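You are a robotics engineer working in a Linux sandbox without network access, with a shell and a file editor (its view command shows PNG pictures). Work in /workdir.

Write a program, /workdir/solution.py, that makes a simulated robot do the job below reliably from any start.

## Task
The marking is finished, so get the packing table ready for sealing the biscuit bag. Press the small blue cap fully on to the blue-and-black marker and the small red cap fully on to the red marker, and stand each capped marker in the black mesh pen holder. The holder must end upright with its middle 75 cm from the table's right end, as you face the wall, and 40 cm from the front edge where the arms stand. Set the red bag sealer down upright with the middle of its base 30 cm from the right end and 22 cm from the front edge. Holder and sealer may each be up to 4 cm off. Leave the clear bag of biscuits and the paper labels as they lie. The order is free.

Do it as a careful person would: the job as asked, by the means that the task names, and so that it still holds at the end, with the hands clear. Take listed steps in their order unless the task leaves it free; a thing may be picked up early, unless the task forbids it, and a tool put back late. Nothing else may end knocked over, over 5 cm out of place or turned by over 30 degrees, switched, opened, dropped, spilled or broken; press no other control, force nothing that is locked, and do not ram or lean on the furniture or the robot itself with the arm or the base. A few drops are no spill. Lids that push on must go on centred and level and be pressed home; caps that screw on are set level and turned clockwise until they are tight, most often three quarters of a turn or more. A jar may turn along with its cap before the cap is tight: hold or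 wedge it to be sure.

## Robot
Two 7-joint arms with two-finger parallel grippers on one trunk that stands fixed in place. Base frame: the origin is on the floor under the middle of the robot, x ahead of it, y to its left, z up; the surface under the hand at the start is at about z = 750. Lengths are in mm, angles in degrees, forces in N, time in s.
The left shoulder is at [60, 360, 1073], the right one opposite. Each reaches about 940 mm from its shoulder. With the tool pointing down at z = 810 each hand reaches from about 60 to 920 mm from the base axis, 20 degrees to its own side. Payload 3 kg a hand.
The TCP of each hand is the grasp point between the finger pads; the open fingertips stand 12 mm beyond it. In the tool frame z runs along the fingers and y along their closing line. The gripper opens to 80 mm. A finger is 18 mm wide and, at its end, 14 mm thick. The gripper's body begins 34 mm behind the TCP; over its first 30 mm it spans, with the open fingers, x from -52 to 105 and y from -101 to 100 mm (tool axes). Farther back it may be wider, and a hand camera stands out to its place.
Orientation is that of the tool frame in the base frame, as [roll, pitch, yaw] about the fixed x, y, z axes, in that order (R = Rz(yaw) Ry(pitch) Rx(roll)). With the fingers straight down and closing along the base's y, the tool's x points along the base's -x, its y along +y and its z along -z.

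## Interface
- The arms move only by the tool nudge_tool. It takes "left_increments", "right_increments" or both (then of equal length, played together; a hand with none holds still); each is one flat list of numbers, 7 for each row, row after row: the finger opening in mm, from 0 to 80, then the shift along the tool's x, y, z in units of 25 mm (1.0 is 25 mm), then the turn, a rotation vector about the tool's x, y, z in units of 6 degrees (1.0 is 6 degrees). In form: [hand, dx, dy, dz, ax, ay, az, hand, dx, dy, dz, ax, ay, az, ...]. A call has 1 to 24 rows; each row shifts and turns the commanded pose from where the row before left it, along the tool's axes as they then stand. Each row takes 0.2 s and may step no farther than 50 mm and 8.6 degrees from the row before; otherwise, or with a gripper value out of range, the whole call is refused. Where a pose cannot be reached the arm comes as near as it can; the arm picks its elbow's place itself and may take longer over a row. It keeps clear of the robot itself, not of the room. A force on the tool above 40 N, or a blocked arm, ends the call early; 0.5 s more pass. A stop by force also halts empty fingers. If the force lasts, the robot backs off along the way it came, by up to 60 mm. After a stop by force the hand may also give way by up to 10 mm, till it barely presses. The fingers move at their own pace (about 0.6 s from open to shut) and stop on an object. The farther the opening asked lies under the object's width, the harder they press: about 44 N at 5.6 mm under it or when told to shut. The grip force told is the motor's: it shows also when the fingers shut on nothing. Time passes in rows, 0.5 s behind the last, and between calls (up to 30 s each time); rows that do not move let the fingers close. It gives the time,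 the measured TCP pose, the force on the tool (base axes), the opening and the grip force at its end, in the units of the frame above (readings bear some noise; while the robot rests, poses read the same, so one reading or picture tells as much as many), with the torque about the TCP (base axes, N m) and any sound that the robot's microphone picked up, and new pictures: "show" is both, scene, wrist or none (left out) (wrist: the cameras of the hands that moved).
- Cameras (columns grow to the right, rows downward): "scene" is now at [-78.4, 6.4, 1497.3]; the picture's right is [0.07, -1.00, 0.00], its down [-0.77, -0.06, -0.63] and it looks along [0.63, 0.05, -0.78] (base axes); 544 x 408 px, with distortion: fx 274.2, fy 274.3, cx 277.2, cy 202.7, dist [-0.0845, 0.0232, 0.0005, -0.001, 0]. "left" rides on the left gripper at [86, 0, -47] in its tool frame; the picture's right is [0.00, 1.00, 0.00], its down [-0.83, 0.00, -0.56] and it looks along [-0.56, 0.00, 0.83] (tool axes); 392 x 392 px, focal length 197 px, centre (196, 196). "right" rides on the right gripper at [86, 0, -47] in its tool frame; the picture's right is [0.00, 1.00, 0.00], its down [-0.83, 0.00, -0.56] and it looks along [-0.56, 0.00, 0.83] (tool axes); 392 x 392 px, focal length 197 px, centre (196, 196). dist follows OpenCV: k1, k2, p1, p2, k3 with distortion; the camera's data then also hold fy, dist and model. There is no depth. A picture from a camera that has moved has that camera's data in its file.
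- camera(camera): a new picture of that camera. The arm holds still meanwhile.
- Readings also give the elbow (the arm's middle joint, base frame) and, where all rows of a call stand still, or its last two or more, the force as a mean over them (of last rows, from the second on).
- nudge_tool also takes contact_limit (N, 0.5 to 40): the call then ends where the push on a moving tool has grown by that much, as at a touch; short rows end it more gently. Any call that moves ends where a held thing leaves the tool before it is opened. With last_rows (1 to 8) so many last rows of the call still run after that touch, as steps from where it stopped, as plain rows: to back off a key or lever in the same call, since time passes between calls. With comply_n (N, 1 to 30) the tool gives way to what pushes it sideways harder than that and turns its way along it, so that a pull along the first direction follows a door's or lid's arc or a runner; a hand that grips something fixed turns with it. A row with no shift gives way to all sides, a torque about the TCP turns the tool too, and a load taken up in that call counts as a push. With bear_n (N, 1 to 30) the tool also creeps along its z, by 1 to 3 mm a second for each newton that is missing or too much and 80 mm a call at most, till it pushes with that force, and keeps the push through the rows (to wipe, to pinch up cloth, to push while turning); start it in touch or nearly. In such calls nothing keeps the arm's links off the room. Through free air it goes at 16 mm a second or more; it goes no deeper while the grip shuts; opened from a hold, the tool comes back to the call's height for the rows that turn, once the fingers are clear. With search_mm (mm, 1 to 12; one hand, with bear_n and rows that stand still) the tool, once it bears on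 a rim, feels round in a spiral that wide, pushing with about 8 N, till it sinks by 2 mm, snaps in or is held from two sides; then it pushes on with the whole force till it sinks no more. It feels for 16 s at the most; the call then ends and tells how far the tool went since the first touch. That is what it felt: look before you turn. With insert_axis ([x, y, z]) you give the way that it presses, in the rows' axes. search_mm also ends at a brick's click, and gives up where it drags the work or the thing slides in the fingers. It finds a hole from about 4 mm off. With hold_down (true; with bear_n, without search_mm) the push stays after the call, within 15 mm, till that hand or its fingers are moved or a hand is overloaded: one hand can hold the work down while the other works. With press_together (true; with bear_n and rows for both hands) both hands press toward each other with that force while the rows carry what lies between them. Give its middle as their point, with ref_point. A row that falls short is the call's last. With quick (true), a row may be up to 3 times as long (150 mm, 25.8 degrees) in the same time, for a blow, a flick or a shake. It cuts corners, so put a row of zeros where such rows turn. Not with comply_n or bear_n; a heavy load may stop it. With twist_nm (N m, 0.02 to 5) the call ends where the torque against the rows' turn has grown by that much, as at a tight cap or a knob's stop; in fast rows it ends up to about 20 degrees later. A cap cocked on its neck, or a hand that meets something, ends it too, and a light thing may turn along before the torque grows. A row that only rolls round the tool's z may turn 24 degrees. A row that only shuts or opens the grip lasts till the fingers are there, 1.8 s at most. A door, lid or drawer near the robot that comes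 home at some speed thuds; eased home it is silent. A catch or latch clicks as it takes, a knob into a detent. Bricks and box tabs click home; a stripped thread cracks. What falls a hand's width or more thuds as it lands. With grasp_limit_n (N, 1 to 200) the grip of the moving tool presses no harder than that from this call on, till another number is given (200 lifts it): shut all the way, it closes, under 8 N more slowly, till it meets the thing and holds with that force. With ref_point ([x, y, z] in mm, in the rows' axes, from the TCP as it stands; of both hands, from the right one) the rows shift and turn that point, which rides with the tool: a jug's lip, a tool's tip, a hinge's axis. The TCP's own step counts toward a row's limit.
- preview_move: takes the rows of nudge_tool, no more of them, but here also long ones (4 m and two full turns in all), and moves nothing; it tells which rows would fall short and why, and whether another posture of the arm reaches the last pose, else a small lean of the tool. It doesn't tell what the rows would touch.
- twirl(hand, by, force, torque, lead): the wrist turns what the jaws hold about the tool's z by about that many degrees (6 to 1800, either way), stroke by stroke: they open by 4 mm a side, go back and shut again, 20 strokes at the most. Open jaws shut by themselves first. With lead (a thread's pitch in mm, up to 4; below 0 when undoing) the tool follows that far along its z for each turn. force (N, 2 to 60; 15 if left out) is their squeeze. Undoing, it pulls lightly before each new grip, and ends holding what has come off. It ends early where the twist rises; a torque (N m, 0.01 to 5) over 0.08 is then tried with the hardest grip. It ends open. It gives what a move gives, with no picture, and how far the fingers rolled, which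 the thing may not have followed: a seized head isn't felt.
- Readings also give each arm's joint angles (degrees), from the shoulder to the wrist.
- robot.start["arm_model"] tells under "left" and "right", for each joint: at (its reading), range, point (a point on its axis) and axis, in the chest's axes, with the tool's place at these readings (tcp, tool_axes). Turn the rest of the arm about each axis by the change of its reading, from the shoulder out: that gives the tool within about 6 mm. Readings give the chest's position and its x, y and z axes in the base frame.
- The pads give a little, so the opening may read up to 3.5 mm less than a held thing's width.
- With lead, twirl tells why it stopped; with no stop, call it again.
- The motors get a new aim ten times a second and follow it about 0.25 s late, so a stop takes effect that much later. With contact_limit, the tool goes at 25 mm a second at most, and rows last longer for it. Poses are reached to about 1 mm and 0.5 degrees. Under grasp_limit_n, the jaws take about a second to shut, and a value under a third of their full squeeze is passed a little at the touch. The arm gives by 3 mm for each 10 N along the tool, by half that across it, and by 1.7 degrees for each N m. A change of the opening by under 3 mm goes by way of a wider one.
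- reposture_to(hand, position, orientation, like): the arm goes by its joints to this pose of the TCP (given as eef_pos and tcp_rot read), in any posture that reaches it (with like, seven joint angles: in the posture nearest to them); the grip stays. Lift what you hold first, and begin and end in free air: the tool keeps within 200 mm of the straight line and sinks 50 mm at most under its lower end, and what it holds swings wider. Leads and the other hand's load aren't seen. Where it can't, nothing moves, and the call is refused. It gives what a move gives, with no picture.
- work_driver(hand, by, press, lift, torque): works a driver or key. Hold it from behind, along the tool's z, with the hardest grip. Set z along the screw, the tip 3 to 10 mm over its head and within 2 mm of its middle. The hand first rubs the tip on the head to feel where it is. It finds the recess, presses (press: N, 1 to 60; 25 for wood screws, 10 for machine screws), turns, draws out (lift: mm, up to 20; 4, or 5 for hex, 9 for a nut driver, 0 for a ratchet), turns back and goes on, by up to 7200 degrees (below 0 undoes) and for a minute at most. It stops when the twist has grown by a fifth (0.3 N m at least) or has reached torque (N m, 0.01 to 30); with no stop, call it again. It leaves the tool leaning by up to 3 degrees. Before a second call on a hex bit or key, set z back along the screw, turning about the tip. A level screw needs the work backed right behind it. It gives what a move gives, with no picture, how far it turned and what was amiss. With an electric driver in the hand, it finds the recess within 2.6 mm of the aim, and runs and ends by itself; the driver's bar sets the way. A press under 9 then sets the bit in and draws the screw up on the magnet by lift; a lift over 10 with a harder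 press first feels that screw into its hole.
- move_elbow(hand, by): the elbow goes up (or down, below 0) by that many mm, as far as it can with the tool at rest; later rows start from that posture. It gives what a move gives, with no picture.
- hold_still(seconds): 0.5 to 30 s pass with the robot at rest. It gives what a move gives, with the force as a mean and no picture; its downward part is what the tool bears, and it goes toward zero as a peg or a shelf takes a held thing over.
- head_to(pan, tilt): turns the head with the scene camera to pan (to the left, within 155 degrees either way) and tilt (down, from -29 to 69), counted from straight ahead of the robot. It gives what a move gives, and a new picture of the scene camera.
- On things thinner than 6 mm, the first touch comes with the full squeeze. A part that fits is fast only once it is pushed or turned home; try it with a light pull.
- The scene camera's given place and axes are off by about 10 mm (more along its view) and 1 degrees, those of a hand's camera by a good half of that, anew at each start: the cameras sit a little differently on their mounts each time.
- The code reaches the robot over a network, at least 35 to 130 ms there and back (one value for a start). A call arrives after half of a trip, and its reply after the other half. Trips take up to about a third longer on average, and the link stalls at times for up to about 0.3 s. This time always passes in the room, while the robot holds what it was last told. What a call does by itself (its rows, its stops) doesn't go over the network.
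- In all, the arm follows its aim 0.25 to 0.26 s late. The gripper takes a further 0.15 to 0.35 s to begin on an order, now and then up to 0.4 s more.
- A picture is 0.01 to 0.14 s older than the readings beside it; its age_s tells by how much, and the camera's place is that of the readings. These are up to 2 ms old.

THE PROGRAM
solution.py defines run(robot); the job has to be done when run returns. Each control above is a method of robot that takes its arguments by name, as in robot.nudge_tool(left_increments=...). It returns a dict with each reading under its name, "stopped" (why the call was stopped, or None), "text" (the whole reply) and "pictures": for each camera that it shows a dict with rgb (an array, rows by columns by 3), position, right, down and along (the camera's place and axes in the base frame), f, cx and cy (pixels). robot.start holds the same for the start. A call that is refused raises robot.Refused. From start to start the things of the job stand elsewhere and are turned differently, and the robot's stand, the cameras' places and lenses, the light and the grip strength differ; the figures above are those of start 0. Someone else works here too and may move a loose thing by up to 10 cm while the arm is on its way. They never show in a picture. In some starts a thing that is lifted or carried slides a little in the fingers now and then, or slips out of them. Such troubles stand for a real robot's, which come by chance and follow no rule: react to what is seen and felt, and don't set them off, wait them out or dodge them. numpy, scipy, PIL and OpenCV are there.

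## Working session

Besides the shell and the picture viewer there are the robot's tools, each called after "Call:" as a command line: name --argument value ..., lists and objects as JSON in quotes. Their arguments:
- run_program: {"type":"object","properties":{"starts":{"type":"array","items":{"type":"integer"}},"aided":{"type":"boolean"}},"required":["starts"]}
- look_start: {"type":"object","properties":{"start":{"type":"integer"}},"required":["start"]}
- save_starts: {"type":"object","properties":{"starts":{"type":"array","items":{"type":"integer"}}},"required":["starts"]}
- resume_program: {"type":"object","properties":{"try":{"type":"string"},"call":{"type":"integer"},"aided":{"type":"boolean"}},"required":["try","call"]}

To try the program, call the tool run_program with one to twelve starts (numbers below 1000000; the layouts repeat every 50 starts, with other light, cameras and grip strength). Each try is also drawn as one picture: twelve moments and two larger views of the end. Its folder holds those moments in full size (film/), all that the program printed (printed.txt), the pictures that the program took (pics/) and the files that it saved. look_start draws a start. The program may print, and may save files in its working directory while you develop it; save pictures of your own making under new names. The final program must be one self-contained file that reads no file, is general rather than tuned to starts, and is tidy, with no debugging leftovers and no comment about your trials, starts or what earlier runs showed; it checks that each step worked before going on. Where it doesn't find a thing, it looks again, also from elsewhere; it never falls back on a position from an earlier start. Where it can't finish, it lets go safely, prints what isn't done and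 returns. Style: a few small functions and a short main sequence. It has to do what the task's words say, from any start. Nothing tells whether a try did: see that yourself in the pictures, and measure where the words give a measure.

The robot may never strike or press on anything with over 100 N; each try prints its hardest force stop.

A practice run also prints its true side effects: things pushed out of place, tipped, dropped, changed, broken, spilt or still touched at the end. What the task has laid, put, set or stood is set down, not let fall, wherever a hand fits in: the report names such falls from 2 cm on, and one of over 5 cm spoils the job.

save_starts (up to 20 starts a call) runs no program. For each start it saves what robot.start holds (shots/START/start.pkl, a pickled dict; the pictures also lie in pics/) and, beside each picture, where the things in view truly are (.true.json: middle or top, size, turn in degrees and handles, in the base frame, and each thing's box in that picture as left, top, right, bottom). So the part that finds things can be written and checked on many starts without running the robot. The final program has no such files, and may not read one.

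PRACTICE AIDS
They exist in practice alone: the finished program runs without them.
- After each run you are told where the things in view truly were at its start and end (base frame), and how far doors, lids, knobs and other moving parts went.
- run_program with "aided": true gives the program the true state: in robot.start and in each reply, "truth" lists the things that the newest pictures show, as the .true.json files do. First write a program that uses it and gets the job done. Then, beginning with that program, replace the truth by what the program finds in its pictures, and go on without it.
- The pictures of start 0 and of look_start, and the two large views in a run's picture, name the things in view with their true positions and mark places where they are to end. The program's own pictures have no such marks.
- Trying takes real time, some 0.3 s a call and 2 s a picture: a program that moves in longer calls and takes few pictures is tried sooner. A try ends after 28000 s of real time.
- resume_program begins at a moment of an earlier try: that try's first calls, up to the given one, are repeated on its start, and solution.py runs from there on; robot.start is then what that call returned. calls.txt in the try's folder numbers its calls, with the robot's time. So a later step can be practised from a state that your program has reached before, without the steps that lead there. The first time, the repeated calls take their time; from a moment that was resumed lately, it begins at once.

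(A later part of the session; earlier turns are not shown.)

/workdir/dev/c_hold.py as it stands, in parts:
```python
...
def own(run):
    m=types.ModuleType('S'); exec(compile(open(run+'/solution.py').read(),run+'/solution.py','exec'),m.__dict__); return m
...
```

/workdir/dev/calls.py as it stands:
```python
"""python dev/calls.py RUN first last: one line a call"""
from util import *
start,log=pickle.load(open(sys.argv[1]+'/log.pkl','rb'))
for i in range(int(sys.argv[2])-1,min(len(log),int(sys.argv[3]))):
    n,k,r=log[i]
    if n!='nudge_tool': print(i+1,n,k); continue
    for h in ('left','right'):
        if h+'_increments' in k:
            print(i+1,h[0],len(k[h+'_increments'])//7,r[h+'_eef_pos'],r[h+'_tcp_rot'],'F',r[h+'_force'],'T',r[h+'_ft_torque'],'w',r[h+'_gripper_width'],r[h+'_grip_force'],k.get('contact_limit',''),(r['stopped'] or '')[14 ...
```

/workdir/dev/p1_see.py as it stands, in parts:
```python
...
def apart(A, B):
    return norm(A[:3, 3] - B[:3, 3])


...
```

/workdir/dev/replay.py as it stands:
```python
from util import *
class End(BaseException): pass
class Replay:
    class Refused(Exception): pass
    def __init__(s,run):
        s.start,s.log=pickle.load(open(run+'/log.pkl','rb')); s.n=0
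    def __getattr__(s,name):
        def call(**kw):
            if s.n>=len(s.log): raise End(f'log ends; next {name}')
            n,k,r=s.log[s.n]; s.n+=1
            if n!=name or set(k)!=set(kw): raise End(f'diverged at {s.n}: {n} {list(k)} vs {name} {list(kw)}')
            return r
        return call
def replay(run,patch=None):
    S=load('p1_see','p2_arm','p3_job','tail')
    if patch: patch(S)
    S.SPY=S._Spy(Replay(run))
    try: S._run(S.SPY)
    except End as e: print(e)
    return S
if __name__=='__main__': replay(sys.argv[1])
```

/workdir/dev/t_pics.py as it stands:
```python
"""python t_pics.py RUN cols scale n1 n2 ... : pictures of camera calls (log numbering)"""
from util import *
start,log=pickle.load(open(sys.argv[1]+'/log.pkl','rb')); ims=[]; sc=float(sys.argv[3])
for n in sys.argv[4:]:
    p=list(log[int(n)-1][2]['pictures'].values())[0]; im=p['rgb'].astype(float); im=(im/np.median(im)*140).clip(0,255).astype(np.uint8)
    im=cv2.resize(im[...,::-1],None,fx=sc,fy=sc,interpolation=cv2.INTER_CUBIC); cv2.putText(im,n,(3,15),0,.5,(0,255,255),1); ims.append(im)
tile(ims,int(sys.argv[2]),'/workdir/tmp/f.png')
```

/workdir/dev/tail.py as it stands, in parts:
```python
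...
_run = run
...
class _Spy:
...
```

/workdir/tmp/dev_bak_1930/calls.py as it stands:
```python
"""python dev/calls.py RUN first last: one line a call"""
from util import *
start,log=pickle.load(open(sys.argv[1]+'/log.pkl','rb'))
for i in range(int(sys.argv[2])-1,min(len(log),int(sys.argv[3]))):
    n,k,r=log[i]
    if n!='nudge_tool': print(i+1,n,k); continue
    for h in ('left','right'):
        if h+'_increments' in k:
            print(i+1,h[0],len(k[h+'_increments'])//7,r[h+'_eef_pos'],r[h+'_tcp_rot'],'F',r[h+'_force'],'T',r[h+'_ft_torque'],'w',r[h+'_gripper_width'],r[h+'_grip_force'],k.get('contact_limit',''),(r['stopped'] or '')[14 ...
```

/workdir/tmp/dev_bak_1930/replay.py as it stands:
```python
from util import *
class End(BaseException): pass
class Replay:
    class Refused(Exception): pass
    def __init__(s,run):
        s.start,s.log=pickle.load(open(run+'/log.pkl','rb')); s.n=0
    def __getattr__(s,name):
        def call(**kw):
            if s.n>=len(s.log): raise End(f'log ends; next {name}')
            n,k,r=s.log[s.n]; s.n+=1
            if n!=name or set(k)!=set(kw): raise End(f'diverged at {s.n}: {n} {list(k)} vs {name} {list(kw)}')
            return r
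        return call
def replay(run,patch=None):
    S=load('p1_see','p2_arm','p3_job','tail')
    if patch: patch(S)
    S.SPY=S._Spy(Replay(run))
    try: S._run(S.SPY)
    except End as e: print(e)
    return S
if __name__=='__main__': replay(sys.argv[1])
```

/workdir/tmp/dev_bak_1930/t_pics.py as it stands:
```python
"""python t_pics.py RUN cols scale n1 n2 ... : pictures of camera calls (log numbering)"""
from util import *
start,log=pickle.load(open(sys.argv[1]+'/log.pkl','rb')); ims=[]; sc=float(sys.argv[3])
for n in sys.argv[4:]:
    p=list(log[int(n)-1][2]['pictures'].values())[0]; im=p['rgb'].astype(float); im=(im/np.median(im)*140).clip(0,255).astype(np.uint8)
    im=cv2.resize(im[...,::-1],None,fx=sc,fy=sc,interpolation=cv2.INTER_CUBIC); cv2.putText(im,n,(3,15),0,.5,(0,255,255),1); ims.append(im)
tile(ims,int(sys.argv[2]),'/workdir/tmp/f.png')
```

Call:
run_program --starts '[50,51,52,53,54,55,56,57,58,59]'

```text
start 50: the program ran to its end; ended at 276 s after 151 calls; force stops 0; side effects: none; picture: runs/028_start50/film.png
truly, at the start (base frame, mm): mesh pen holder middle [735.0, 239.0, 796.0], turned -12.0 degrees; packing table top [740.0, 100.0, 750.0], turned -90.0 degrees; blue marker pen middle [455.0, 180.0, 755.0], turned -90.0 degrees; red marker pen middle [585.0, -150.0, 755.0], turned -90.0 degrees; bag sealer middle [777.0, -222.0, 789.0], turned 92.0 degrees; sealer arm middle [780.0, -292.0, 919.0], turned to 0.1 degrees (shut 0.0, open 70.0); sticky label middle [620.0, 287.0, 752.0], turned -59.0 degrees; blue marker cap middle [650.0, 200.0, 763.0], turned -90.0 degrees; red marker cap middle [620.0, -100.0, 763.0], turned -90.0 degrees; sealer timer dial middle [772.0, -94.0, 780.0], turned to 77.1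 degrees (shut 0.0, open 270.0); pillow biscuit middle [590.0, 66.0, 767.0], turned 23.0 degrees; pillow biscuit middle [559.0, 70.0, 755.0], turned -69.0 degrees; pillow biscuit middle [577.0, 65.0, 755.0], turned 16.0 degrees; chocolate tart middle [604.0, 68.0, 756.0], turned -72.0 degrees; pillow biscuit middle [584.0, 44.0, 765.0], turned 32.0 degrees; pillow biscuit middle [582.0, 50.0, 755.0], turned 27.0 degrees
truly, at the end (base frame, mm): mesh pen holder middle [799.0, 178.0, 796.0], turned -12.0 degrees; packing table top [740.0, 100.0, 750.0], turned -90.0 degrees; blue marker pen middle [766.0, 157.0, 818.0], turned 140.0 degrees; red marker pen middle [778.0, 209.0, 818.0], turned 17.0 degrees; bag sealer middle [618.0, -274.0, 789.0], turned 92.0 degrees; sealer arm middle [621.0, -345.0, 920.0], turned to -0.0 degrees (shut 0.0, open 70.0); sealer timer dial middle [613.0, -147.0, 780.0], turned to 77.1 degrees (shut 0.0, open 270.0); sticky label middle [620.0, 287.0, 752.0], turned -59.0 degrees; red marker cap middle [768.0, 217.0, 873.0], turned -32.0 degrees; blue marker cap middle [754.0, 148.0, 872.0], turned -91.0 degrees; pillow biscuit middle [559.0, 70.0, 755.0], turned -69.0 degrees; pillow biscuit middle [590.0, 66.0, 767.0], turned 23.0 degrees; pillow biscuit middle [577.0, 65.0, 755.0], turned 16.0 degrees; chocolate tart middle [604.0, 68.0, 756.0], turned -72.0 degrees; pillow biscuit middle [584.0, 44.0, 765.0], turned 32.0 degrees; pillow biscuit middle [582.0, 50.0, 755.0], turned 27.0 degrees
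truly, parts that move: sealer arm turns from 0 (shut) to 70 (open) degrees: 0.1 at the start, -0 to 0.1 on the way, -0 at the end; sealer timer dial turns from 0 (shut) to 270 (open) degrees: 77.1 at the start, 77.1 to 77.1 on the way, 77.1 at the end; sealer switch pin slides from 0 (shut) to 5 (open) mm: -0 at the start, -0 to -0 on the way, -0 at the end
50 hold blue cap d [-0.7  5.2] 0.0 0.73 38
102 miss (0, 0) 22.4 F [ 0.9 -0.4 -1.1]
108 miss (0, 2) 22.5 F [ 0.   0.7 -1.6]
The table is ready.
calls 151 pics 30 cpu 26

start 51: the program ran to its end; ended at 271 s after 140 calls; force stops 0; side effects: none; picture: runs/028_start51/film.png
truly, at the start (base frame, mm): mesh pen holder middle [660.0, 275.0, 796.0], turned -50.0 degrees; packing table top [690.0, 50.0, 750.0], turned -90.0 degrees; blue marker pen middle [405.0, 130.0, 755.0], turned -90.0 degrees; red marker pen middle [535.0, -200.0, 755.0], turned -90.0 degrees; bag sealer middle [739.0, -351.0, 789.0], turned -82.0 degrees; sealer arm middle [729.0, -282.0, 919.0], turned to 0.1 degrees (shut 0.0, open 70.0); red marker cap middle [570.0, -150.0, 763.0], turned -90.0 degrees; sticky label middle [570.0, 237.0, 752.0], turned -59.0 degrees; blue marker cap middle [600.0, 150.0, 763.0], turned -90.0 degrees; pillow biscuit middle [544.0, -56.0, 755.0], turned -102.0 degrees; chocolate tart middle [560.0, -32.0, 766.0], turned -33.0 degrees; pillow biscuit middle [569.0, -39.0, 755.0], turned -11.0 degrees; pillow biscuit middle [540.0, 16.0, 767.0], turned 23.0 degrees; pillow biscuit middle [509.0, 21.0, 755.0], turned -69.0 degrees; pillow biscuit middle [549.0, -36.0, 755.0], turned -68.0 degrees; pillow biscuit middle [527.0, 15.0, 755.0], turned 16.0 degrees
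truly, at the end (base frame, mm): mesh pen holder middle [750.0, 134.0, 796.0], turned -50.0 degrees; packing table top [690.0, 50.0, 750.0], turned -90.0 degrees; blue marker pen middle [711.0, 137.0, 818.0], turned 162.0 degrees; red marker pen middle [753.0, 173.0, 818.0], turned -9.0 degrees; bag sealer middle [572.0, -320.0, 789.0], turned -82.0 degrees; sealer arm middle [563.0, -250.0, 920.0], turned to 0.0 degrees (shut 0.0, open 70.0); blue marker cap middle [696.0, 139.0, 872.0], turned -103.0 degrees; sticky label middle [570.0, 237.0, 752.0], turned -59.0 degrees; red marker cap middle [754.0, 188.0, 872.0], turned -59.0 degrees; sealer timer dial middle [590.0, -446.0, 780.0], turned to 77.1 degrees (shut 0.0, open 270.0); pillow biscuit middle [540.0, 16.0, 767.0], turned 23.0 degrees; pillow biscuit middle [544.0, -56.0, 755.0], turned -102.0 degrees; pillow biscuit middle [509.0, 21.0, 755.0], turned -69.0 degrees; chocolate tart middle [560.0, -32.0, 766.0], turned -33.0 degrees; pillow biscuit middle [527.0, 15.0, 755.0], turned 16.0 degrees; chocolate tart middle [554.0, 18.0, 756.0], turned -72.0 degrees
truly, parts that move: sealer arm turns from 0 (shut) to 70 (open) degrees: 0.1 at the start, -0 to 0.1 on the way, 0 at the end; sealer timer dial turns from 0 (shut) to 270 (open) degrees: 77.1 at the start, 77.1 to 77.1 on the way, 77.1 at the end
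51 hold blue marker d [-3.2 -1.3] 4.1 0.81 135
The table is ready.
calls 140 pics 30 cpu 23

start 52: the program ran to its end; ended at 309 s after 164 calls; force stops 0; side effects: none; picture: runs/028_start52/film.png
truly, at the start (base frame, mm): mesh pen holder middle [703.0, 298.0, 796.0], turned -77.0 degrees; packing table top [740.0, 50.0, 750.0], turned -90.0 degrees; blue marker pen middle [455.0, 130.0, 755.0], turned -90.0 degrees; red marker pen middle [585.0, -200.0, 755.0], turned -91.0 degrees; bag sealer middle [799.0, -219.0, 789.0], turned 49.0 degrees; sealer arm middle [753.0, -272.0, 919.0], turned to 0.1 degrees (shut 0.0, open 70.0); red marker cap middle [620.0, -150.0, 763.0], turned -90.0 degrees; pillow biscuit middle [594.0, -56.0, 755.0], turned -102.0 degrees; chocolate tart middle [610.0, -32.0, 766.0], turned -33.0 degrees; pillow biscuit middle [584.0, -6.0, 765.0], turned 32.0 degrees; pillow biscuit middle [584.0, -17.0, 755.0], turned -3.0 degrees; pillow biscuit middle [590.0, 16.0, 767.0], turned 23.0 degrees; pillow biscuit middle [582.0, 0.0, 755.0], turned 27.0 degrees; pillow biscuit middle [604.0, -10.0, 755.0], turned 20.0 degrees; pillow biscuit middle [634.0, -20.0, 755.0], turned -60.0 degrees; pillow biscuit middle [559.0, 20.0, 755.0], turned -69.0 degrees
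truly, at the end (base frame, mm): mesh pen holder middle [799.0, 138.0, 796.0], turned -76.0 degrees; packing table top [740.0, 50.0, 750.0], turned -90.0 degrees; blue marker pen middle [766.0, 158.0, 818.0], turned 177.0 degrees; red marker pen middle [779.0, 105.0, 818.0], turned -33.0 degrees; bag sealer middle [623.0, -308.0, 789.0], turned 48.0 degrees; sealer arm middle [576.0, -360.0, 920.0], turned to 0.0 degrees (shut 0.0, open 70.0); sealer timer dial middle [709.0, -213.0, 780.0], turned to 77.1 degrees (shut 0.0, open 270.0); sticky label middle [620.0, 237.0, 752.0], turned -59.0 degrees; blue marker cap middle [752.0, 165.0, 872.0], turned -70.0 degrees; red marker cap middle [771.0, 92.0, 872.0], turned -82.0 degrees; pillow biscuit middle [594.0, -56.0, 755.0], turned -102.0 degrees; chocolate tart middle [610.0, -32.0, 766.0], turned -33.0 degrees; pillow biscuit middle [559.0, 20.0, 755.0], turned -69.0 degrees; pillow biscuit middle [590.0, 16.0, 767.0], turned 23.0 degrees
truly, parts that move: sealer arm turns from 0 (shut) to 70 (open) degrees: 0.1 at the start, -0 to 0.1 on the way, 0 at the end; sealer timer dial turns from 0 (shut) to 270 (open) degrees: 77.1 at the start, 77.1 to 77.1 on the way, 77.1 at the end; sealer switch pin slides from 0 (shut) to 5 (open) mm: -0 at the start, -0 to -0 on the way, -0 at the end
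82 SETBACK the red marker was missed do>do>cap_marker>fetch>pick
The table is ready.
calls 164 pics 36 cpu 28

start 53: the program ran to its end; ended at 264 s after 142 calls; force stops 0; side effects: none; picture: runs/028_start53/film.png
truly, at the start (base frame, mm): mesh pen holder middle [699.0, 282.0, 796.0], turned 34.0 degrees; packing table top [690.0, 50.0, 750.0], turned -90.0 degrees; blue marker pen middle [405.0, 130.0, 755.0], turned -90.0 degrees; red marker pen middle [535.0, -200.0, 755.0], turned -90.0 degrees; bag sealer middle [720.0, -243.0, 789.0], turned -120.0 degrees; sealer arm middle [755.0, -182.0, 919.0], turned to 0.1 degrees (shut 0.0, open 70.0); sticky label middle [570.0, 237.0, 752.0], turned -59.0 degrees; backing paper middle [570.0, 237.0, 750.0], turned -59.0 degrees; blue marker cap middle [600.0, 150.0, 763.0], turned -90.0 degrees; red marker cap middle [570.0, -150.0, 763.0], turned -90.0 degrees; pillow biscuit middle [540.0, 16.0, 767.0], turned 23.0 degrees; chocolate tart middle [554.0, 18.0, 756.0], turned -72.0 degrees; sealer timer dial middle [656.0, -354.0, 780.0], turned to 77.1 degrees (shut 0.0, open 270.0); pillow biscuit middle [509.0, 21.0, 755.0], turned -69.0 degrees; pillow biscuit middle [527.0, 15.0, 755.0], turned 16.0 degrees; pillow biscuit middle [534.0, -6.0, 765.0], turned 32.0 degrees
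truly, at the end (base frame, mm): mesh pen holder middle [748.0, 134.0, 796.0], turned 34.0 degrees; packing table top [690.0, 50.0, 750.0], turned -90.0 degrees; blue marker pen middle [710.0, 141.0, 818.0], turned 123.0 degrees; red marker pen middle [755.0, 172.0, 818.0], turned -14.0 degrees; bag sealer middle [562.0, -325.0, 789.0], turned -120.0 degrees; sealer arm middle [597.0, -264.0, 920.0], turned to 0.1 degrees (shut 0.0, open 70.0); blue marker cap middle [695.0, 144.0, 872.0], turned -109.0 degrees; sticky label middle [570.0, 237.0, 752.0], turned -59.0 degrees; red marker cap middle [758.0, 186.0, 872.0], turned -62.0 degrees; sealer timer dial middle [498.0, -436.0, 780.0], turned to 77.1 degrees (shut 0.0, open 270.0); pillow biscuit middle [544.0, -56.0, 755.0], turned -102.0 degrees; pillow biscuit middle [540.0, 16.0, 767.0], turned 23.0 degrees; chocolate tart middle [560.0, -32.0, 766.0], turned -33.0 degrees; pillow biscuit middle [509.0, 21.0, 755.0], turned -69.0 degrees; pillow biscuit middle [527.0, 15.0, 755.0], turned 16.0 degrees; chocolate tart middle [554.0, 18.0, 756.0], turned -72.0 degrees
truly, parts that move: sealer arm turns from 0 (shut) to 70 (open) degrees: 0.1 at the start, -0 to 0.1 on the way, 0.1 at the end; sealer timer dial turns from 0 (shut) to 270 (open) degrees: 77.1 at the start, 77.1 to 77.1 on the way, 77.1 at the end; sealer switch pin slides from 0 (shut) to 5 (open) mm: -0 at the start, -0 to -0 on the way, -0 at the end
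The table is ready.
calls 142 pics 30 cpu 28

start 54: the program ran to its end; ended at 255 s after 130 calls; force stops 0; side effects: none; picture: runs/028_start54/film.png
truly, at the start (base frame, mm): mesh pen holder middle [702.0, 353.0, 796.0], turned 106.0 degrees; packing table top [690.0, 50.0, 750.0], turned -90.0 degrees; blue marker pen middle [405.0, 130.0, 755.0], turned -90.0 degrees; red marker pen middle [535.0, -200.0, 755.0], turned -90.0 degrees; bag sealer middle [748.0, -262.0, 789.0], turned -79.0 degrees; sealer arm middle [735.0, -193.0, 919.0], turned to 0.1 degrees (shut 0.0, open 70.0); red marker cap middle [570.0, -150.0, 763.0], turned -90.0 degrees; pillow biscuit middle [544.0, -56.0, 755.0], turned -102.0 degrees; chocolate tart middle [560.0, -32.0, 766.0], turned -33.0 degrees; pillow biscuit middle [569.0, -39.0, 755.0], turned -11.0 degrees; pillow biscuit middle [549.0, -36.0, 755.0], turned -68.0 degrees; pillow biscuit middle [584.0, -20.0, 755.0], turned -60.0 degrees; pillow biscuit middle [534.0, -6.0, 765.0], turned 32.0 degrees; pillow biscuit middle [534.0, -17.0, 755.0], turned -3.0 degrees; pillow biscuit middle [554.0, -10.0, 755.0], turned 20.0 degrees; pillow biscuit middle [572.0, -5.0, 755.0], turned -2.0 degrees
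truly, at the end (base frame, mm): mesh pen holder middle [747.0, 132.0, 796.0], turned 106.0 degrees; packing table top [690.0, 50.0, 750.0], turned -90.0 degrees; blue marker pen middle [713.0, 151.0, 818.0], turned 179.0 degrees; red marker pen middle [728.0, 98.0, 818.0], turned -48.0 degrees; bag sealer middle [566.0, -316.0, 789.0], turned -80.0 degrees; sealer arm middle [553.0, -247.0, 920.0], turned to 0.0 degrees (shut 0.0, open 70.0); blue marker cap middle [699.0, 158.0, 872.0], turned -68.0 degrees; sticky label middle [570.0, 237.0, 752.0], turned -59.0 degrees; sealer timer dial middle [589.0, -442.0, 780.0], turned to 77.1 degrees (shut 0.0, open 270.0); red marker cap middle [722.0, 85.0, 872.0], turned -82.0 degrees; pillow biscuit middle [540.0, 16.0, 767.0], turned 23.0 degrees; pillow biscuit middle [544.0, -56.0, 755.0], turned -102.0 degrees; pillow biscuit middle [509.0, 21.0, 755.0], turned -69.0 degrees; chocolate tart middle [560.0, -32.0, 766.0], turned -33.0 degrees; pillow biscuit middle [527.0, 15.0, 755.0], turned 16.0 degrees; chocolate tart middle [554.0, 18.0, 756.0], turned -72.0 degrees
truly, parts that move: sealer arm turns from 0 (shut) to 70 (open) degrees: 0.1 at the start, -0 to 0.1 on the way, 0 at the end; sealer timer dial turns from 0 (shut) to 270 (open) degrees: 77.1 at the start, 77.1 to 77.1 on the way, 77.1 at the end; sealer switch pin slides from 0 (shut) to 5 (open) mm: -0 at the start, -0 to -0 on the way, -0 at the end
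The table is ready.
calls 130 pics 30 cpu 26

start 55: the program ran to its end; ended at 276 s after 150 calls; force stops 0; side effects: none; picture: runs/028_start55/film.png
truly, at the start (base frame, mm): mesh pen holder middle [707.0, 379.0, 796.0], turned 123.0 degrees; packing table top [690.0, 100.0, 750.0], turned -90.0 degrees; blue marker pen middle [405.0, 180.0, 755.0], turned -90.0 degrees; red marker pen middle [535.0, -150.0, 755.0], turned -90.0 degrees; bag sealer middle [796.0, -241.0, 789.0], turned -15.0 degrees; sealer arm middle [728.0, -222.0, 919.0], turned to 0.1 degrees (shut 0.0, open 70.0); red marker cap middle [570.0, -100.0, 763.0], turned -90.0 degrees; pillow biscuit middle [544.0, -6.0, 755.0], turned -102.0 degrees; chocolate tart middle [560.0, 18.0, 766.0], turned -33.0 degrees; pillow biscuit middle [549.0, 14.0, 755.0], turned -68.0 degrees; pillow biscuit middle [584.0, 30.0, 755.0], turned -60.0 degrees; pillow biscuit middle [534.0, 44.0, 765.0], turned 32.0 degrees; pillow biscuit middle [534.0, 33.0, 755.0], turned -3.0 degrees; pillow biscuit middle [554.0, 40.0, 755.0], turned 20.0 degrees; pillow biscuit middle [572.0, 45.0, 755.0], turned -2.0 degrees; biscuit bag middle [607.0, 51.0, 755.0]
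truly, at the end (base frame, mm): mesh pen holder middle [745.0, 184.0, 796.0], turned 123.0 degrees; packing table top [690.0, 100.0, 750.0], turned -90.0 degrees; blue marker pen middle [752.0, 222.0, 818.0], turned 156.0 degrees; red marker pen middle [736.0, 146.0, 818.0], turned -27.0 degrees; bag sealer middle [559.0, -264.0, 791.0], turned -16.0 degrees; sealer arm middle [496.0, -249.0, 918.0], turned to 4.4 degrees (shut 0.0, open 70.0); sealer timer dial middle [682.0, -299.0, 783.0], turned to 77.1 degrees (shut 0.0, open 270.0); sticky label middle [570.0, 287.0, 752.0], turned -59.0 degrees; blue marker cap middle [758.0, 237.0, 872.0], turned -78.0 degrees; red marker cap middle [735.0, 132.0, 873.0], turned -64.0 degrees; pillow biscuit middle [540.0, 66.0, 767.0], turned 23.0 degrees; pillow biscuit middle [509.0, 71.0, 755.0], turned -69.0 degrees; pillow biscuit middle [527.0, 65.0, 755.0], turned 16.0 degrees; chocolate tart middle [554.0, 68.0, 756.0], turned -72.0 degrees; pillow biscuit middle [534.0, 44.0, 765.0], turned 32.0 degrees; pillow biscuit middle [554.0, 40.0, 755.0], turned 20.0 degrees
truly, parts that move: sealer arm turns from 0 (shut) to 70 (open) degrees: 0.1 at the start, -0 to 5.1 on the way, 4.4 at the end; sealer timer dial turns from 0 (shut) to 270 (open) degrees: 77.1 at the start, 77.1 to 77.1 on the way, 77.1 at the end
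The table is ready.
calls 150 pics 30 cpu 34

start 56: the program ran to its end; ended at 276 s after 142 calls; force stops 0; side effects: none; picture: runs/028_start56/film.png
truly, at the start (base frame, mm): mesh pen holder middle [608.0, 336.0, 796.0], turned -108.0 degrees; packing table top [640.0, 50.0, 750.0], turned -90.0 degrees; blue marker pen middle [355.0, 130.0, 755.0], turned -90.0 degrees; red marker pen middle [485.0, -200.0, 755.0], turned -90.0 degrees; bag sealer middle [729.0, -262.0, 789.0], turned -30.0 degrees; sealer arm middle [668.0, -227.0, 919.0], turned to 0.1 degrees (shut 0.0, open 70.0); red marker cap middle [520.0, -150.0, 763.0], turned -90.0 degrees; chocolate tart middle [510.0, -32.0, 766.0], turned -33.0 degrees; pillow biscuit middle [494.0, -56.0, 755.0], turned -102.0 degrees; pillow biscuit middle [519.0, -39.0, 755.0], turned -11.0 degrees; pillow biscuit middle [499.0, -36.0, 755.0], turned -68.0 degrees; pillow biscuit middle [534.0, -20.0, 755.0], turned -60.0 degrees; blue marker cap middle [550.0, 150.0, 763.0], turned -90.0 degrees; pillow biscuit middle [514.0, -23.0, 755.0], turned 17.0 degrees; biscuit bag middle [557.0, 1.0, 755.0]; sticky label middle [520.0, 237.0, 752.0], turned -59.0 degrees
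truly, at the end (base frame, mm): mesh pen holder middle [693.0, 131.0, 796.0], turned -108.0 degrees; packing table top [640.0, 50.0, 750.0], turned -90.0 degrees; blue marker pen middle [657.0, 113.0, 818.0], turned 142.0 degrees; red marker pen middle [675.0, 165.0, 818.0], turned -1.0 degrees; bag sealer middle [519.0, -319.0, 789.0], turned -31.0 degrees; sealer arm middle [459.0, -282.0, 920.0], turned to -0.0 degrees (shut 0.0, open 70.0); red marker cap middle [669.0, 179.0, 872.0], turned -56.0 degrees; sticky label middle [520.0, 237.0, 752.0], turned -59.0 degrees; sealer timer dial middle [629.0, -385.0, 780.0], turned to 77.1 degrees (shut 0.0, open 270.0); pillow biscuit middle [490.0, 16.0, 767.0], turned 23.0 degrees; pillow biscuit middle [459.0, 21.0, 755.0], turned -69.0 degrees; chocolate tart middle [504.0, 18.0, 756.0], turned -72.0 degrees; pillow biscuit middle [477.0, 15.0, 755.0], turned 16.0 degrees; pillow biscuit middle [484.0, -6.0, 765.0], turned 32.0 degrees; chocolate tart middle [510.0, -32.0, 766.0], turned -33.0 degrees
truly, parts that move: sealer arm turns from 0 (shut) to 70 (open) degrees: 0.1 at the start, -0 to 0.1 on the way, -0 at the end; sealer timer dial turns from 0 (shut) to 270 (open) degrees: 77.1 at the start, 77.1 to 77.1 on the way, 77.1 at the end
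The table is ready.
calls 142 pics 30 cpu 21

start 57: the program ran to its end; ended at 267 s after 143 calls; force stops 0; side effects: none; picture: runs/028_start57/film.png
truly, at the start (base frame, mm): mesh pen holder middle [679.0, 261.0, 796.0], turned -138.0 degrees; packing table top [690.0, 50.0, 750.0], turned -90.0 degrees; blue marker pen middle [405.0, 130.0, 755.0], turned -90.0 degrees; red marker pen middle [535.0, -200.0, 755.0], turned -90.0 degrees; bag sealer middle [763.0, -283.0, 789.0], turned -65.0 degrees; sealer arm middle [733.0, -219.0, 920.0], turned to 0.1 degrees (shut 0.0, open 70.0); blue marker cap middle [600.0, 150.0, 763.0], turned -90.0 degrees; sticky label middle [570.0, 237.0, 752.0], turned -59.0 degrees; red marker cap middle [570.0, -150.0, 763.0], turned -90.0 degrees; pillow biscuit middle [540.0, 16.0, 767.0], turned 23.0 degrees; chocolate tart middle [554.0, 18.0, 756.0], turned -72.0 degrees; pillow biscuit middle [509.0, 21.0, 755.0], turned -69.0 degrees; pillow biscuit middle [527.0, 15.0, 755.0], turned 16.0 degrees; pillow biscuit middle [534.0, -6.0, 765.0], turned 32.0 degrees; pillow biscuit middle [587.0, 4.0, 755.0], turned -52.0 degrees; pillow biscuit middle [532.0, 0.0, 755.0], turned 27.0 degrees
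truly, at the end (base frame, mm): mesh pen holder middle [749.0, 135.0, 796.0], turned -138.0 degrees; packing table top [690.0, 50.0, 750.0], turned -90.0 degrees; blue marker pen middle [711.0, 137.0, 818.0], turned 145.0 degrees; red marker pen middle [750.0, 173.0, 818.0], turned -5.0 degrees; bag sealer middle [572.0, -320.0, 789.0], turned -65.0 degrees; sealer arm middle [542.0, -257.0, 920.0], turned to 0.1 degrees (shut 0.0, open 70.0); blue marker cap middle [696.0, 137.0, 872.0], turned -102.0 degrees; sticky label middle [570.0, 237.0, 752.0], turned -59.0 degrees; red marker cap middle [752.0, 189.0, 872.0], turned -51.0 degrees; pillow biscuit middle [540.0, 16.0, 767.0], turned 23.0 degrees; pillow biscuit middle [509.0, 21.0, 755.0], turned -69.0 degrees; pillow biscuit middle [544.0, -56.0, 755.0], turned -102.0 degrees; chocolate tart middle [560.0, -32.0, 766.0], turned -33.0 degrees; pillow biscuit middle [527.0, 15.0, 755.0], turned 16.0 degrees; chocolate tart middle [554.0, 18.0, 756.0], turned -72.0 degrees; pillow biscuit middle [534.0, -6.0, 765.0], turned 32.0 degrees
truly, parts that move: sealer arm turns from 0 (shut) to 70 (open) degrees: 0.1 at the start, -0 to 0.1 on the way, 0.1 at the end; sealer timer dial turns from 0 (shut) to 270 (open) degrees: 77.1 at the start, 77.1 to 77.1 on the way, 77.1 at the end
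The table is ready.
calls 143 pics 30 cpu 27

start 58: the program ran to its end; ended at 277 s after 138 calls; force stops 0; side effects: none; picture: runs/028_start58/film.png
truly, at the start (base frame, mm): mesh pen holder middle [749.0, 348.0, 796.0], turned 109.0 degrees; packing table top [740.0, 50.0, 750.0], turned -90.0 degrees; blue marker pen middle [455.0, 130.0, 755.0], turned -90.0 degrees; red marker pen middle [585.0, -200.0, 755.0], turned -90.0 degrees; bag sealer middle [830.0, -320.0, 789.0], turned -58.0 degrees; sealer arm middle [793.0, -261.0, 920.0], turned to 0.1 degrees (shut 0.0, open 70.0); red marker cap middle [620.0, -150.0, 763.0], turned -90.0 degrees; chocolate tart middle [610.0, -32.0, 766.0], turned -33.0 degrees; pillow biscuit middle [594.0, -56.0, 755.0], turned -102.0 degrees; pillow biscuit middle [599.0, -36.0, 755.0], turned -68.0 degrees; pillow biscuit middle [584.0, -6.0, 765.0], turned 32.0 degrees; pillow biscuit middle [584.0, -17.0, 755.0], turned -3.0 degrees; pillow biscuit middle [634.0, -20.0, 755.0], turned -60.0 degrees; pillow biscuit middle [604.0, -10.0, 755.0], turned 20.0 degrees; pillow biscuit middle [590.0, 16.0, 767.0], turned 23.0 degrees; pillow biscuit middle [582.0, 0.0, 755.0], turned 27.0 degrees
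truly, at the end (base frame, mm): mesh pen holder middle [798.0, 131.0, 796.0], turned 110.0 degrees; packing table top [740.0, 50.0, 750.0], turned -90.0 degrees; blue marker pen middle [781.0, 96.0, 818.0], turned 130.0 degrees; red marker pen middle [763.0, 148.0, 818.0], turned 5.0 degrees; bag sealer middle [621.0, -320.0, 789.0], turned -59.0 degrees; sealer arm middle [585.0, -261.0, 919.0], turned to 0.9 degrees (shut 0.0, open 70.0); sticky label middle [620.0, 237.0, 752.0], turned -59.0 degrees; red marker cap middle [749.0, 154.0, 872.0], turned -47.0 degrees; pillow biscuit middle [594.0, -56.0, 755.0], turned -102.0 degrees; chocolate tart middle [610.0, -32.0, 766.0], turned -33.0 degrees; blue marker cap middle [775.0, 83.0, 872.0], turned -91.0 degrees; pillow biscuit middle [559.0, 20.0, 755.0], turned -69.0 degrees
truly, parts that move: sealer arm turns from 0 (shut) to 70 (open) degrees: 0.1 at the start, 0 to 1.6 on the way, 0.9 at the end; sealer timer dial turns from 0 (shut) to 270 (open) degrees: 77.1 at the start, 77.1 to 77.1 on the way, 77.1 at the end
The table is ready.
calls 138 pics 30 cpu 26

start 59: the program ran to its end; ended at 273 s after 143 calls; force stops 0; side effects: none; picture: runs/028_start59/film.png
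truly, at the start (base frame, mm): mesh pen holder middle [670.0, 146.0, 796.0], turned 164.0 degrees; packing table top [690.0, 50.0, 750.0], turned -90.0 degrees; blue marker pen middle [405.0, 130.0, 755.0], turned -90.0 degrees; red marker pen middle [535.0, -200.0, 755.0], turned -90.0 degrees; bag sealer middle [657.0, -326.0, 789.0], turned 160.0 degrees; sealer arm middle [723.0, -351.0, 919.0], turned to 0.1 degrees (shut 0.0, open 70.0); sealer timer dial middle [537.0, -281.0, 780.0], turned to 77.1 degrees (shut 0.0, open 270.0); red marker cap middle [570.0, -150.0, 763.0], turned -90.0 degrees; blue marker cap middle [600.0, 150.0, 763.0], turned -90.0 degrees; sticky label middle [570.0, 237.0, 752.0], turned -59.0 degrees; pillow biscuit middle [544.0, -56.0, 755.0], turned -102.0 degrees; chocolate tart middle [560.0, -32.0, 766.0], turned -33.0 degrees; pillow biscuit middle [540.0, 16.0, 767.0], turned 23.0 degrees; pillow biscuit middle [549.0, -36.0, 755.0], turned -68.0 degrees; pillow biscuit middle [534.0, -6.0, 765.0], turned 32.0 degrees; pillow biscuit middle [509.0, 21.0, 755.0], turned -69.0 degrees
truly, at the end (base frame, mm): mesh pen holder middle [748.0, 140.0, 796.0], turned 165.0 degrees; packing table top [690.0, 50.0, 750.0], turned -90.0 degrees; blue marker pen middle [715.0, 120.0, 818.0], turned 152.0 degrees; red marker pen middle [730.0, 173.0, 818.0], turned -28.0 degrees; bag sealer middle [566.0, -312.0, 789.0], turned 160.0 degrees; sealer arm middle [631.0, -336.0, 919.0], turned to 0.5 degrees (shut 0.0, open 70.0); red marker cap middle [721.0, 187.0, 871.0], turned -82.0 degrees; sticky label middle [570.0, 237.0, 752.0], turned -59.0 degrees; sealer timer dial middle [446.0, -268.0, 780.0], turned to 77.1 degrees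 (shut 0.0, open 270.0); pillow biscuit middle [540.0, 16.0, 767.0], turned 23.0 degrees; pillow biscuit middle [544.0, -56.0, 755.0], turned -102.0 degrees; chocolate tart middle [560.0, -32.0, 766.0], turned -33.0 degrees; pillow biscuit middle [509.0, 21.0, 755.0], turned -69.0 degrees; pillow biscuit middle [527.0, 15.0, 755.0], turned 16.0 degrees; chocolate tart middle [554.0, 18.0, 756.0], turned -72.0 degrees
truly, parts that move: sealer arm turns from 0 (shut) to 70 (open) degrees: 0.1 at the start, -0 to 1 on the way, 0.5 at the end; sealer timer dial turns from 0 (shut) to 270 (open) degrees: 77.1 at the start, 77.1 to 77.1 on the way, 77.1 at the end; sealer switch pin slides from 0 (shut) to 5 (open) mm: -0 at the start, -0 to -0 on the way, -0 at the end
The table is ready.
calls 143 pics 30 cpu 30
```

View /workdir/runs/028_start55/film.png

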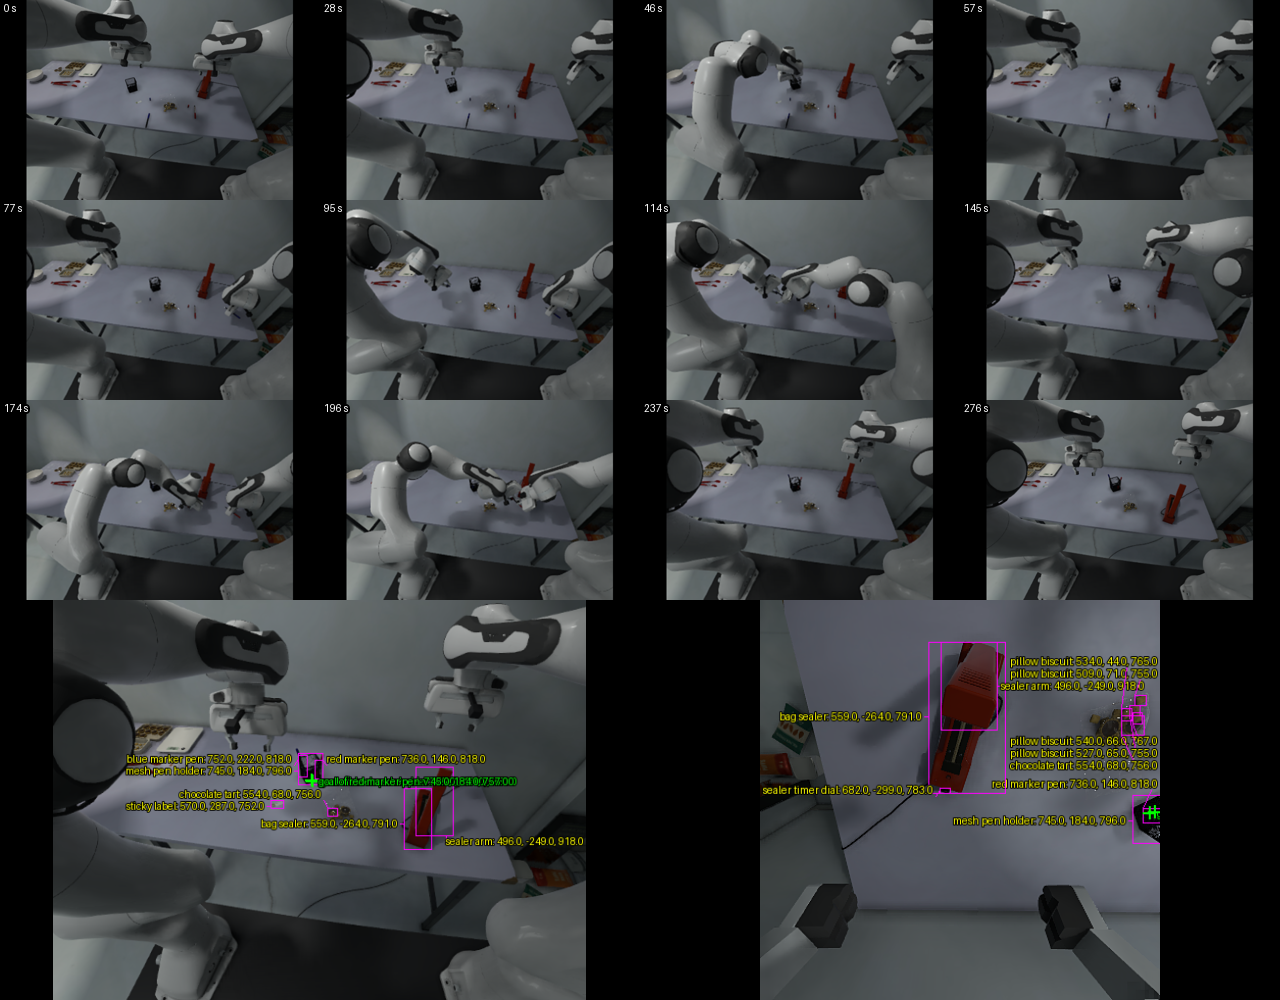

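```bash
cd /workdir/dev; python calls.py ../runs/028_start55 126 150; python t_pics.py ../runs/028_start55 3 1.3 2 4 131 142 144 146
```

```text
126 camera {'camera': 'left'}
127 l 13 [521.5, 398.4, 1101.9] [-180.0, 0.0, 134.5] F [0.5, 0.0, -0.2] T [0.02, 0.0, 0.05] w 26.1 0.0  
128 r 18 [749.1, -232.4, 1075.0] [179.9, 0.0, 165.5] F [-0.2, -0.2, -0.1] T [0.07, 0.01, 0.02] w 72.2 0.1  
129 camera {'camera': 'right'}
130 r 2 [758.2, -230.4, 1033.9] [179.9, -0.2, 164.5] F [0.5, -1.0, 0.8] T [0.02, -0.01, -0.01] w 72.2 0.1  
131 r 1 [755.1, -228.9, 1032.5] [-179.6, 0.0, 164.0] F [0.5, -0.9, -1.1] T [-0.01, -0.03, 0.03] w 72.2 0.1  
132 r 1 [755.1, -228.7, 1032.8] [179.7, 0.3, 164.5] F [-0.2, -0.2, -0.1] T [0.04, -0.04, -0.01] w 72.2 0.0  
133 r 1 [754.1, -229.9, 1033.3] [179.9, -0.2, 164.5] F [-0.2, -0.3, 0.7] T [-0.02, -0.01, 0.01] w 72.2 0.0  
134 r 18 [753.6, -231.2, 1005.6] [-179.6, 0.0, 164.0] F [-0.3, -0.3, -0.7] T [0.0, -0.02, -0.04] w 72.2 0.0 3 
135 r 4 [754.4, -229.2, 1005.5] [179.9, 0.2, 164.5] F [0.3, 0.1, 0.4] T [-0.01, 0.01, 0.01] w 72.2 0.1 3 
136 r 5 [754.3, -229.0, 1005.3] [179.9, 0.2, 164.5] F [-0.3, -0.9, 0.5] T [0.02, 0.02, 0.03] w 37.1 20.2  
137 r 3 [754.9, -229.7, 1029.2] [-179.8, -0.1, 164.3] F [-0.5, 0.0, -8.7] T [-0.05, 0.12, -0.08] w 37.1 19.9  
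138 r 9 [540.2, -260.4, 1025.6] [179.4, 0.3, 164.5] F [0.0, 0.0, -8.3] T [-0.03, 0.12, -0.08] w 37.1 20.2 5 
139 r 24 [532.6, -257.8, 1002.7] [179.6, 0.4, 164.5] F [-2.9, -0.1, -3.9] T [-0.12, 0.05, 0.01] w 37.1 19.7 6  16 (right hand): the force on the tool change
140 r 5 [533.0, -257.9, 1002.5] [179.6, 0.4, 164.5] F [0.2, 0.0, -0.3] T [0.0, 0.03, 0.01] w 67.0 0.1  
141 r 4 [532.3, -257.5, 1072.8] [179.6, 0.4, 164.4] F [0.8, 0.3, -0.4] T [0.0, -0.01, 0.0] w 67.0 0.0  
142 camera {'camera': 'right'}
143 r 7 [471.0, -427.9, 1111.8] [-180.0, -29.8, -179.7] F [-0.4, 0.3, -0.2] T [0.01, 0.0, -0.04] w 80.0 0.1  
144 camera {'camera': 'right'}
145 r 7 [616.6, -273.0, 1126.9] [-179.6, -12.5, 179.8] F [0.1, -0.7, 0.2] T [0.03, 0.0, 0.03] w 80.0 0.2  
146 camera {'camera': 'right'}
147 l 9 [599.7, 100.1, 1113.0] [179.7, -12.2, 160.1] F [-0.2, 0.1, 0.2] T [0.0, -0.01, -0.03] w 80.1 0.0  
148 camera {'camera': 'left'}
149 l 7 [468.2, 291.2, 1096.5] [-179.2, -22.1, 179.8] F [0.5, 0.4, 0.0] T [-0.03, -0.02, 0.0] w 80.1 0.1  
150 camera {'camera': 'left'}Traceback (most recent call last):
  File "/workdir/dev/t_pics.py", line 5, in <module>
    p=list(log[int(n)-1][2]['pictures'].values())[0]; im=p['rgb'].astype(float); im=(im/np.median(im)*140).clip(0,255).astype(np.uint8)
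      ~~~~~~~~~~~~~~~~~~~~~~~~~~~~~~~~~~~~~~~~~~~^^^
IndexError: list index out of range
```

```bash
cd /workdir/dev; export OMP_NUM_THREADS=1 OPENBLAS_NUM_THREADS=1; cat > t_moved.py <<'EOF'
"""print finds that differ from the belief, and weak fits: python t_moved.py 'glob'"""
from c_hold import *
def go(run):
    S=own(run); fi=S.find; out=[]; low={}
    def find(thing,views,*a):
        before=thing.pose; T=fi(thing,views,*a); d=getattr(thing,'dbg',None)
        if T is None: out.append(f'{len(S.SPY.log)} {thing.name} NOT FOUND {d}')
        elif before is not None and S.apart(before,T)>12: out.append(f'{len(S.SPY.log)} {thing.name} moved {(T[:2,3]-before[:2,3]).round()} {float(d[0])}')
        if T is not None: low[thing.kind]=min(low.get(thing.kind,(9,)),(float(d[0]),int(d[1])))
        return T
    S.find=find; S.DBG=lambda *a:None; S.print=lambda *a:None
    S.SPY=S._Spy(Replay(run))
    try: S._run(S.SPY)
    except End as e: out.append(str(e))
    print(run[-11:],low,out,flush=True)
for g in sys.argv[1:]:
    for run in sorted(glob.glob(g)): go(run)
EOF
(python t_moved.py '../runs/028_start5[0-4]' > ../tmp/k1.txt & python t_moved.py '../runs/028_start5[5-9]' > ../tmp/k2.txt; wait); cat ../tmp/k1.txt ../tmp/k2.txt
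```

```text
028_start50 {'sealer': (0.88, 209), 'holder': (0.89, 152), 'marker': (0.67, 144), 'cap': (0.95, 53)} ['143 sealer moved [ -2. -18.] 0.98']
028_start51 {'sealer': (0.79, 216), 'holder': (0.94, 66), 'marker': (0.68, 135), 'cap': (1.0, 24)} []
028_start52 {'sealer': (0.87, 194), 'holder': (0.9, 163), 'marker': (0.61, 95), 'cap': (0.89, 31)} ['94 red marker moved [-7. 10.] 0.61', '97 red marker moved [  8. -36.] 0.87']
028_start53 {'sealer': (0.87, 200), 'holder': (0.91, 64), 'marker': (0.65, 130), 'cap': (0.98, 43)} []
028_start54 {'sealer': (0.86, 207), 'holder': (0.93, 65), 'marker': (0.62, 122), 'cap': (0.98, 45)} ['122 sealer moved [-3. 18.] 0.99']
028_start55 {'sealer': (0.66, 164), 'holder': (0.9, 126), 'marker': (0.65, 92), 'cap': (0.75, 43)} ['142 sealer moved [-18.   4.] 0.85']
028_start56 {'sealer': (0.84, 215), 'holder': (0.94, 61), 'marker': (0.67, 138), 'cap': (0.96, 45)} ['142 blue marker NOT FOUND (0, 0, 0)']
028_start57 {'sealer': (0.82, 177), 'holder': (0.93, 63), 'marker': (0.68, 134), 'cap': (0.91, 32)} []
028_start58 {'sealer': (0.84, 155), 'holder': (0.94, 61), 'marker': (0.76, 122), 'cap': (0.84, 46)} []
028_start59 {'sealer': (0.83, 222), 'holder': (0.92, 134), 'marker': (0.75, 153), 'cap': (0.81, 39)} ['143 blue marker NOT FOUND (0, 0, 0)']
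```

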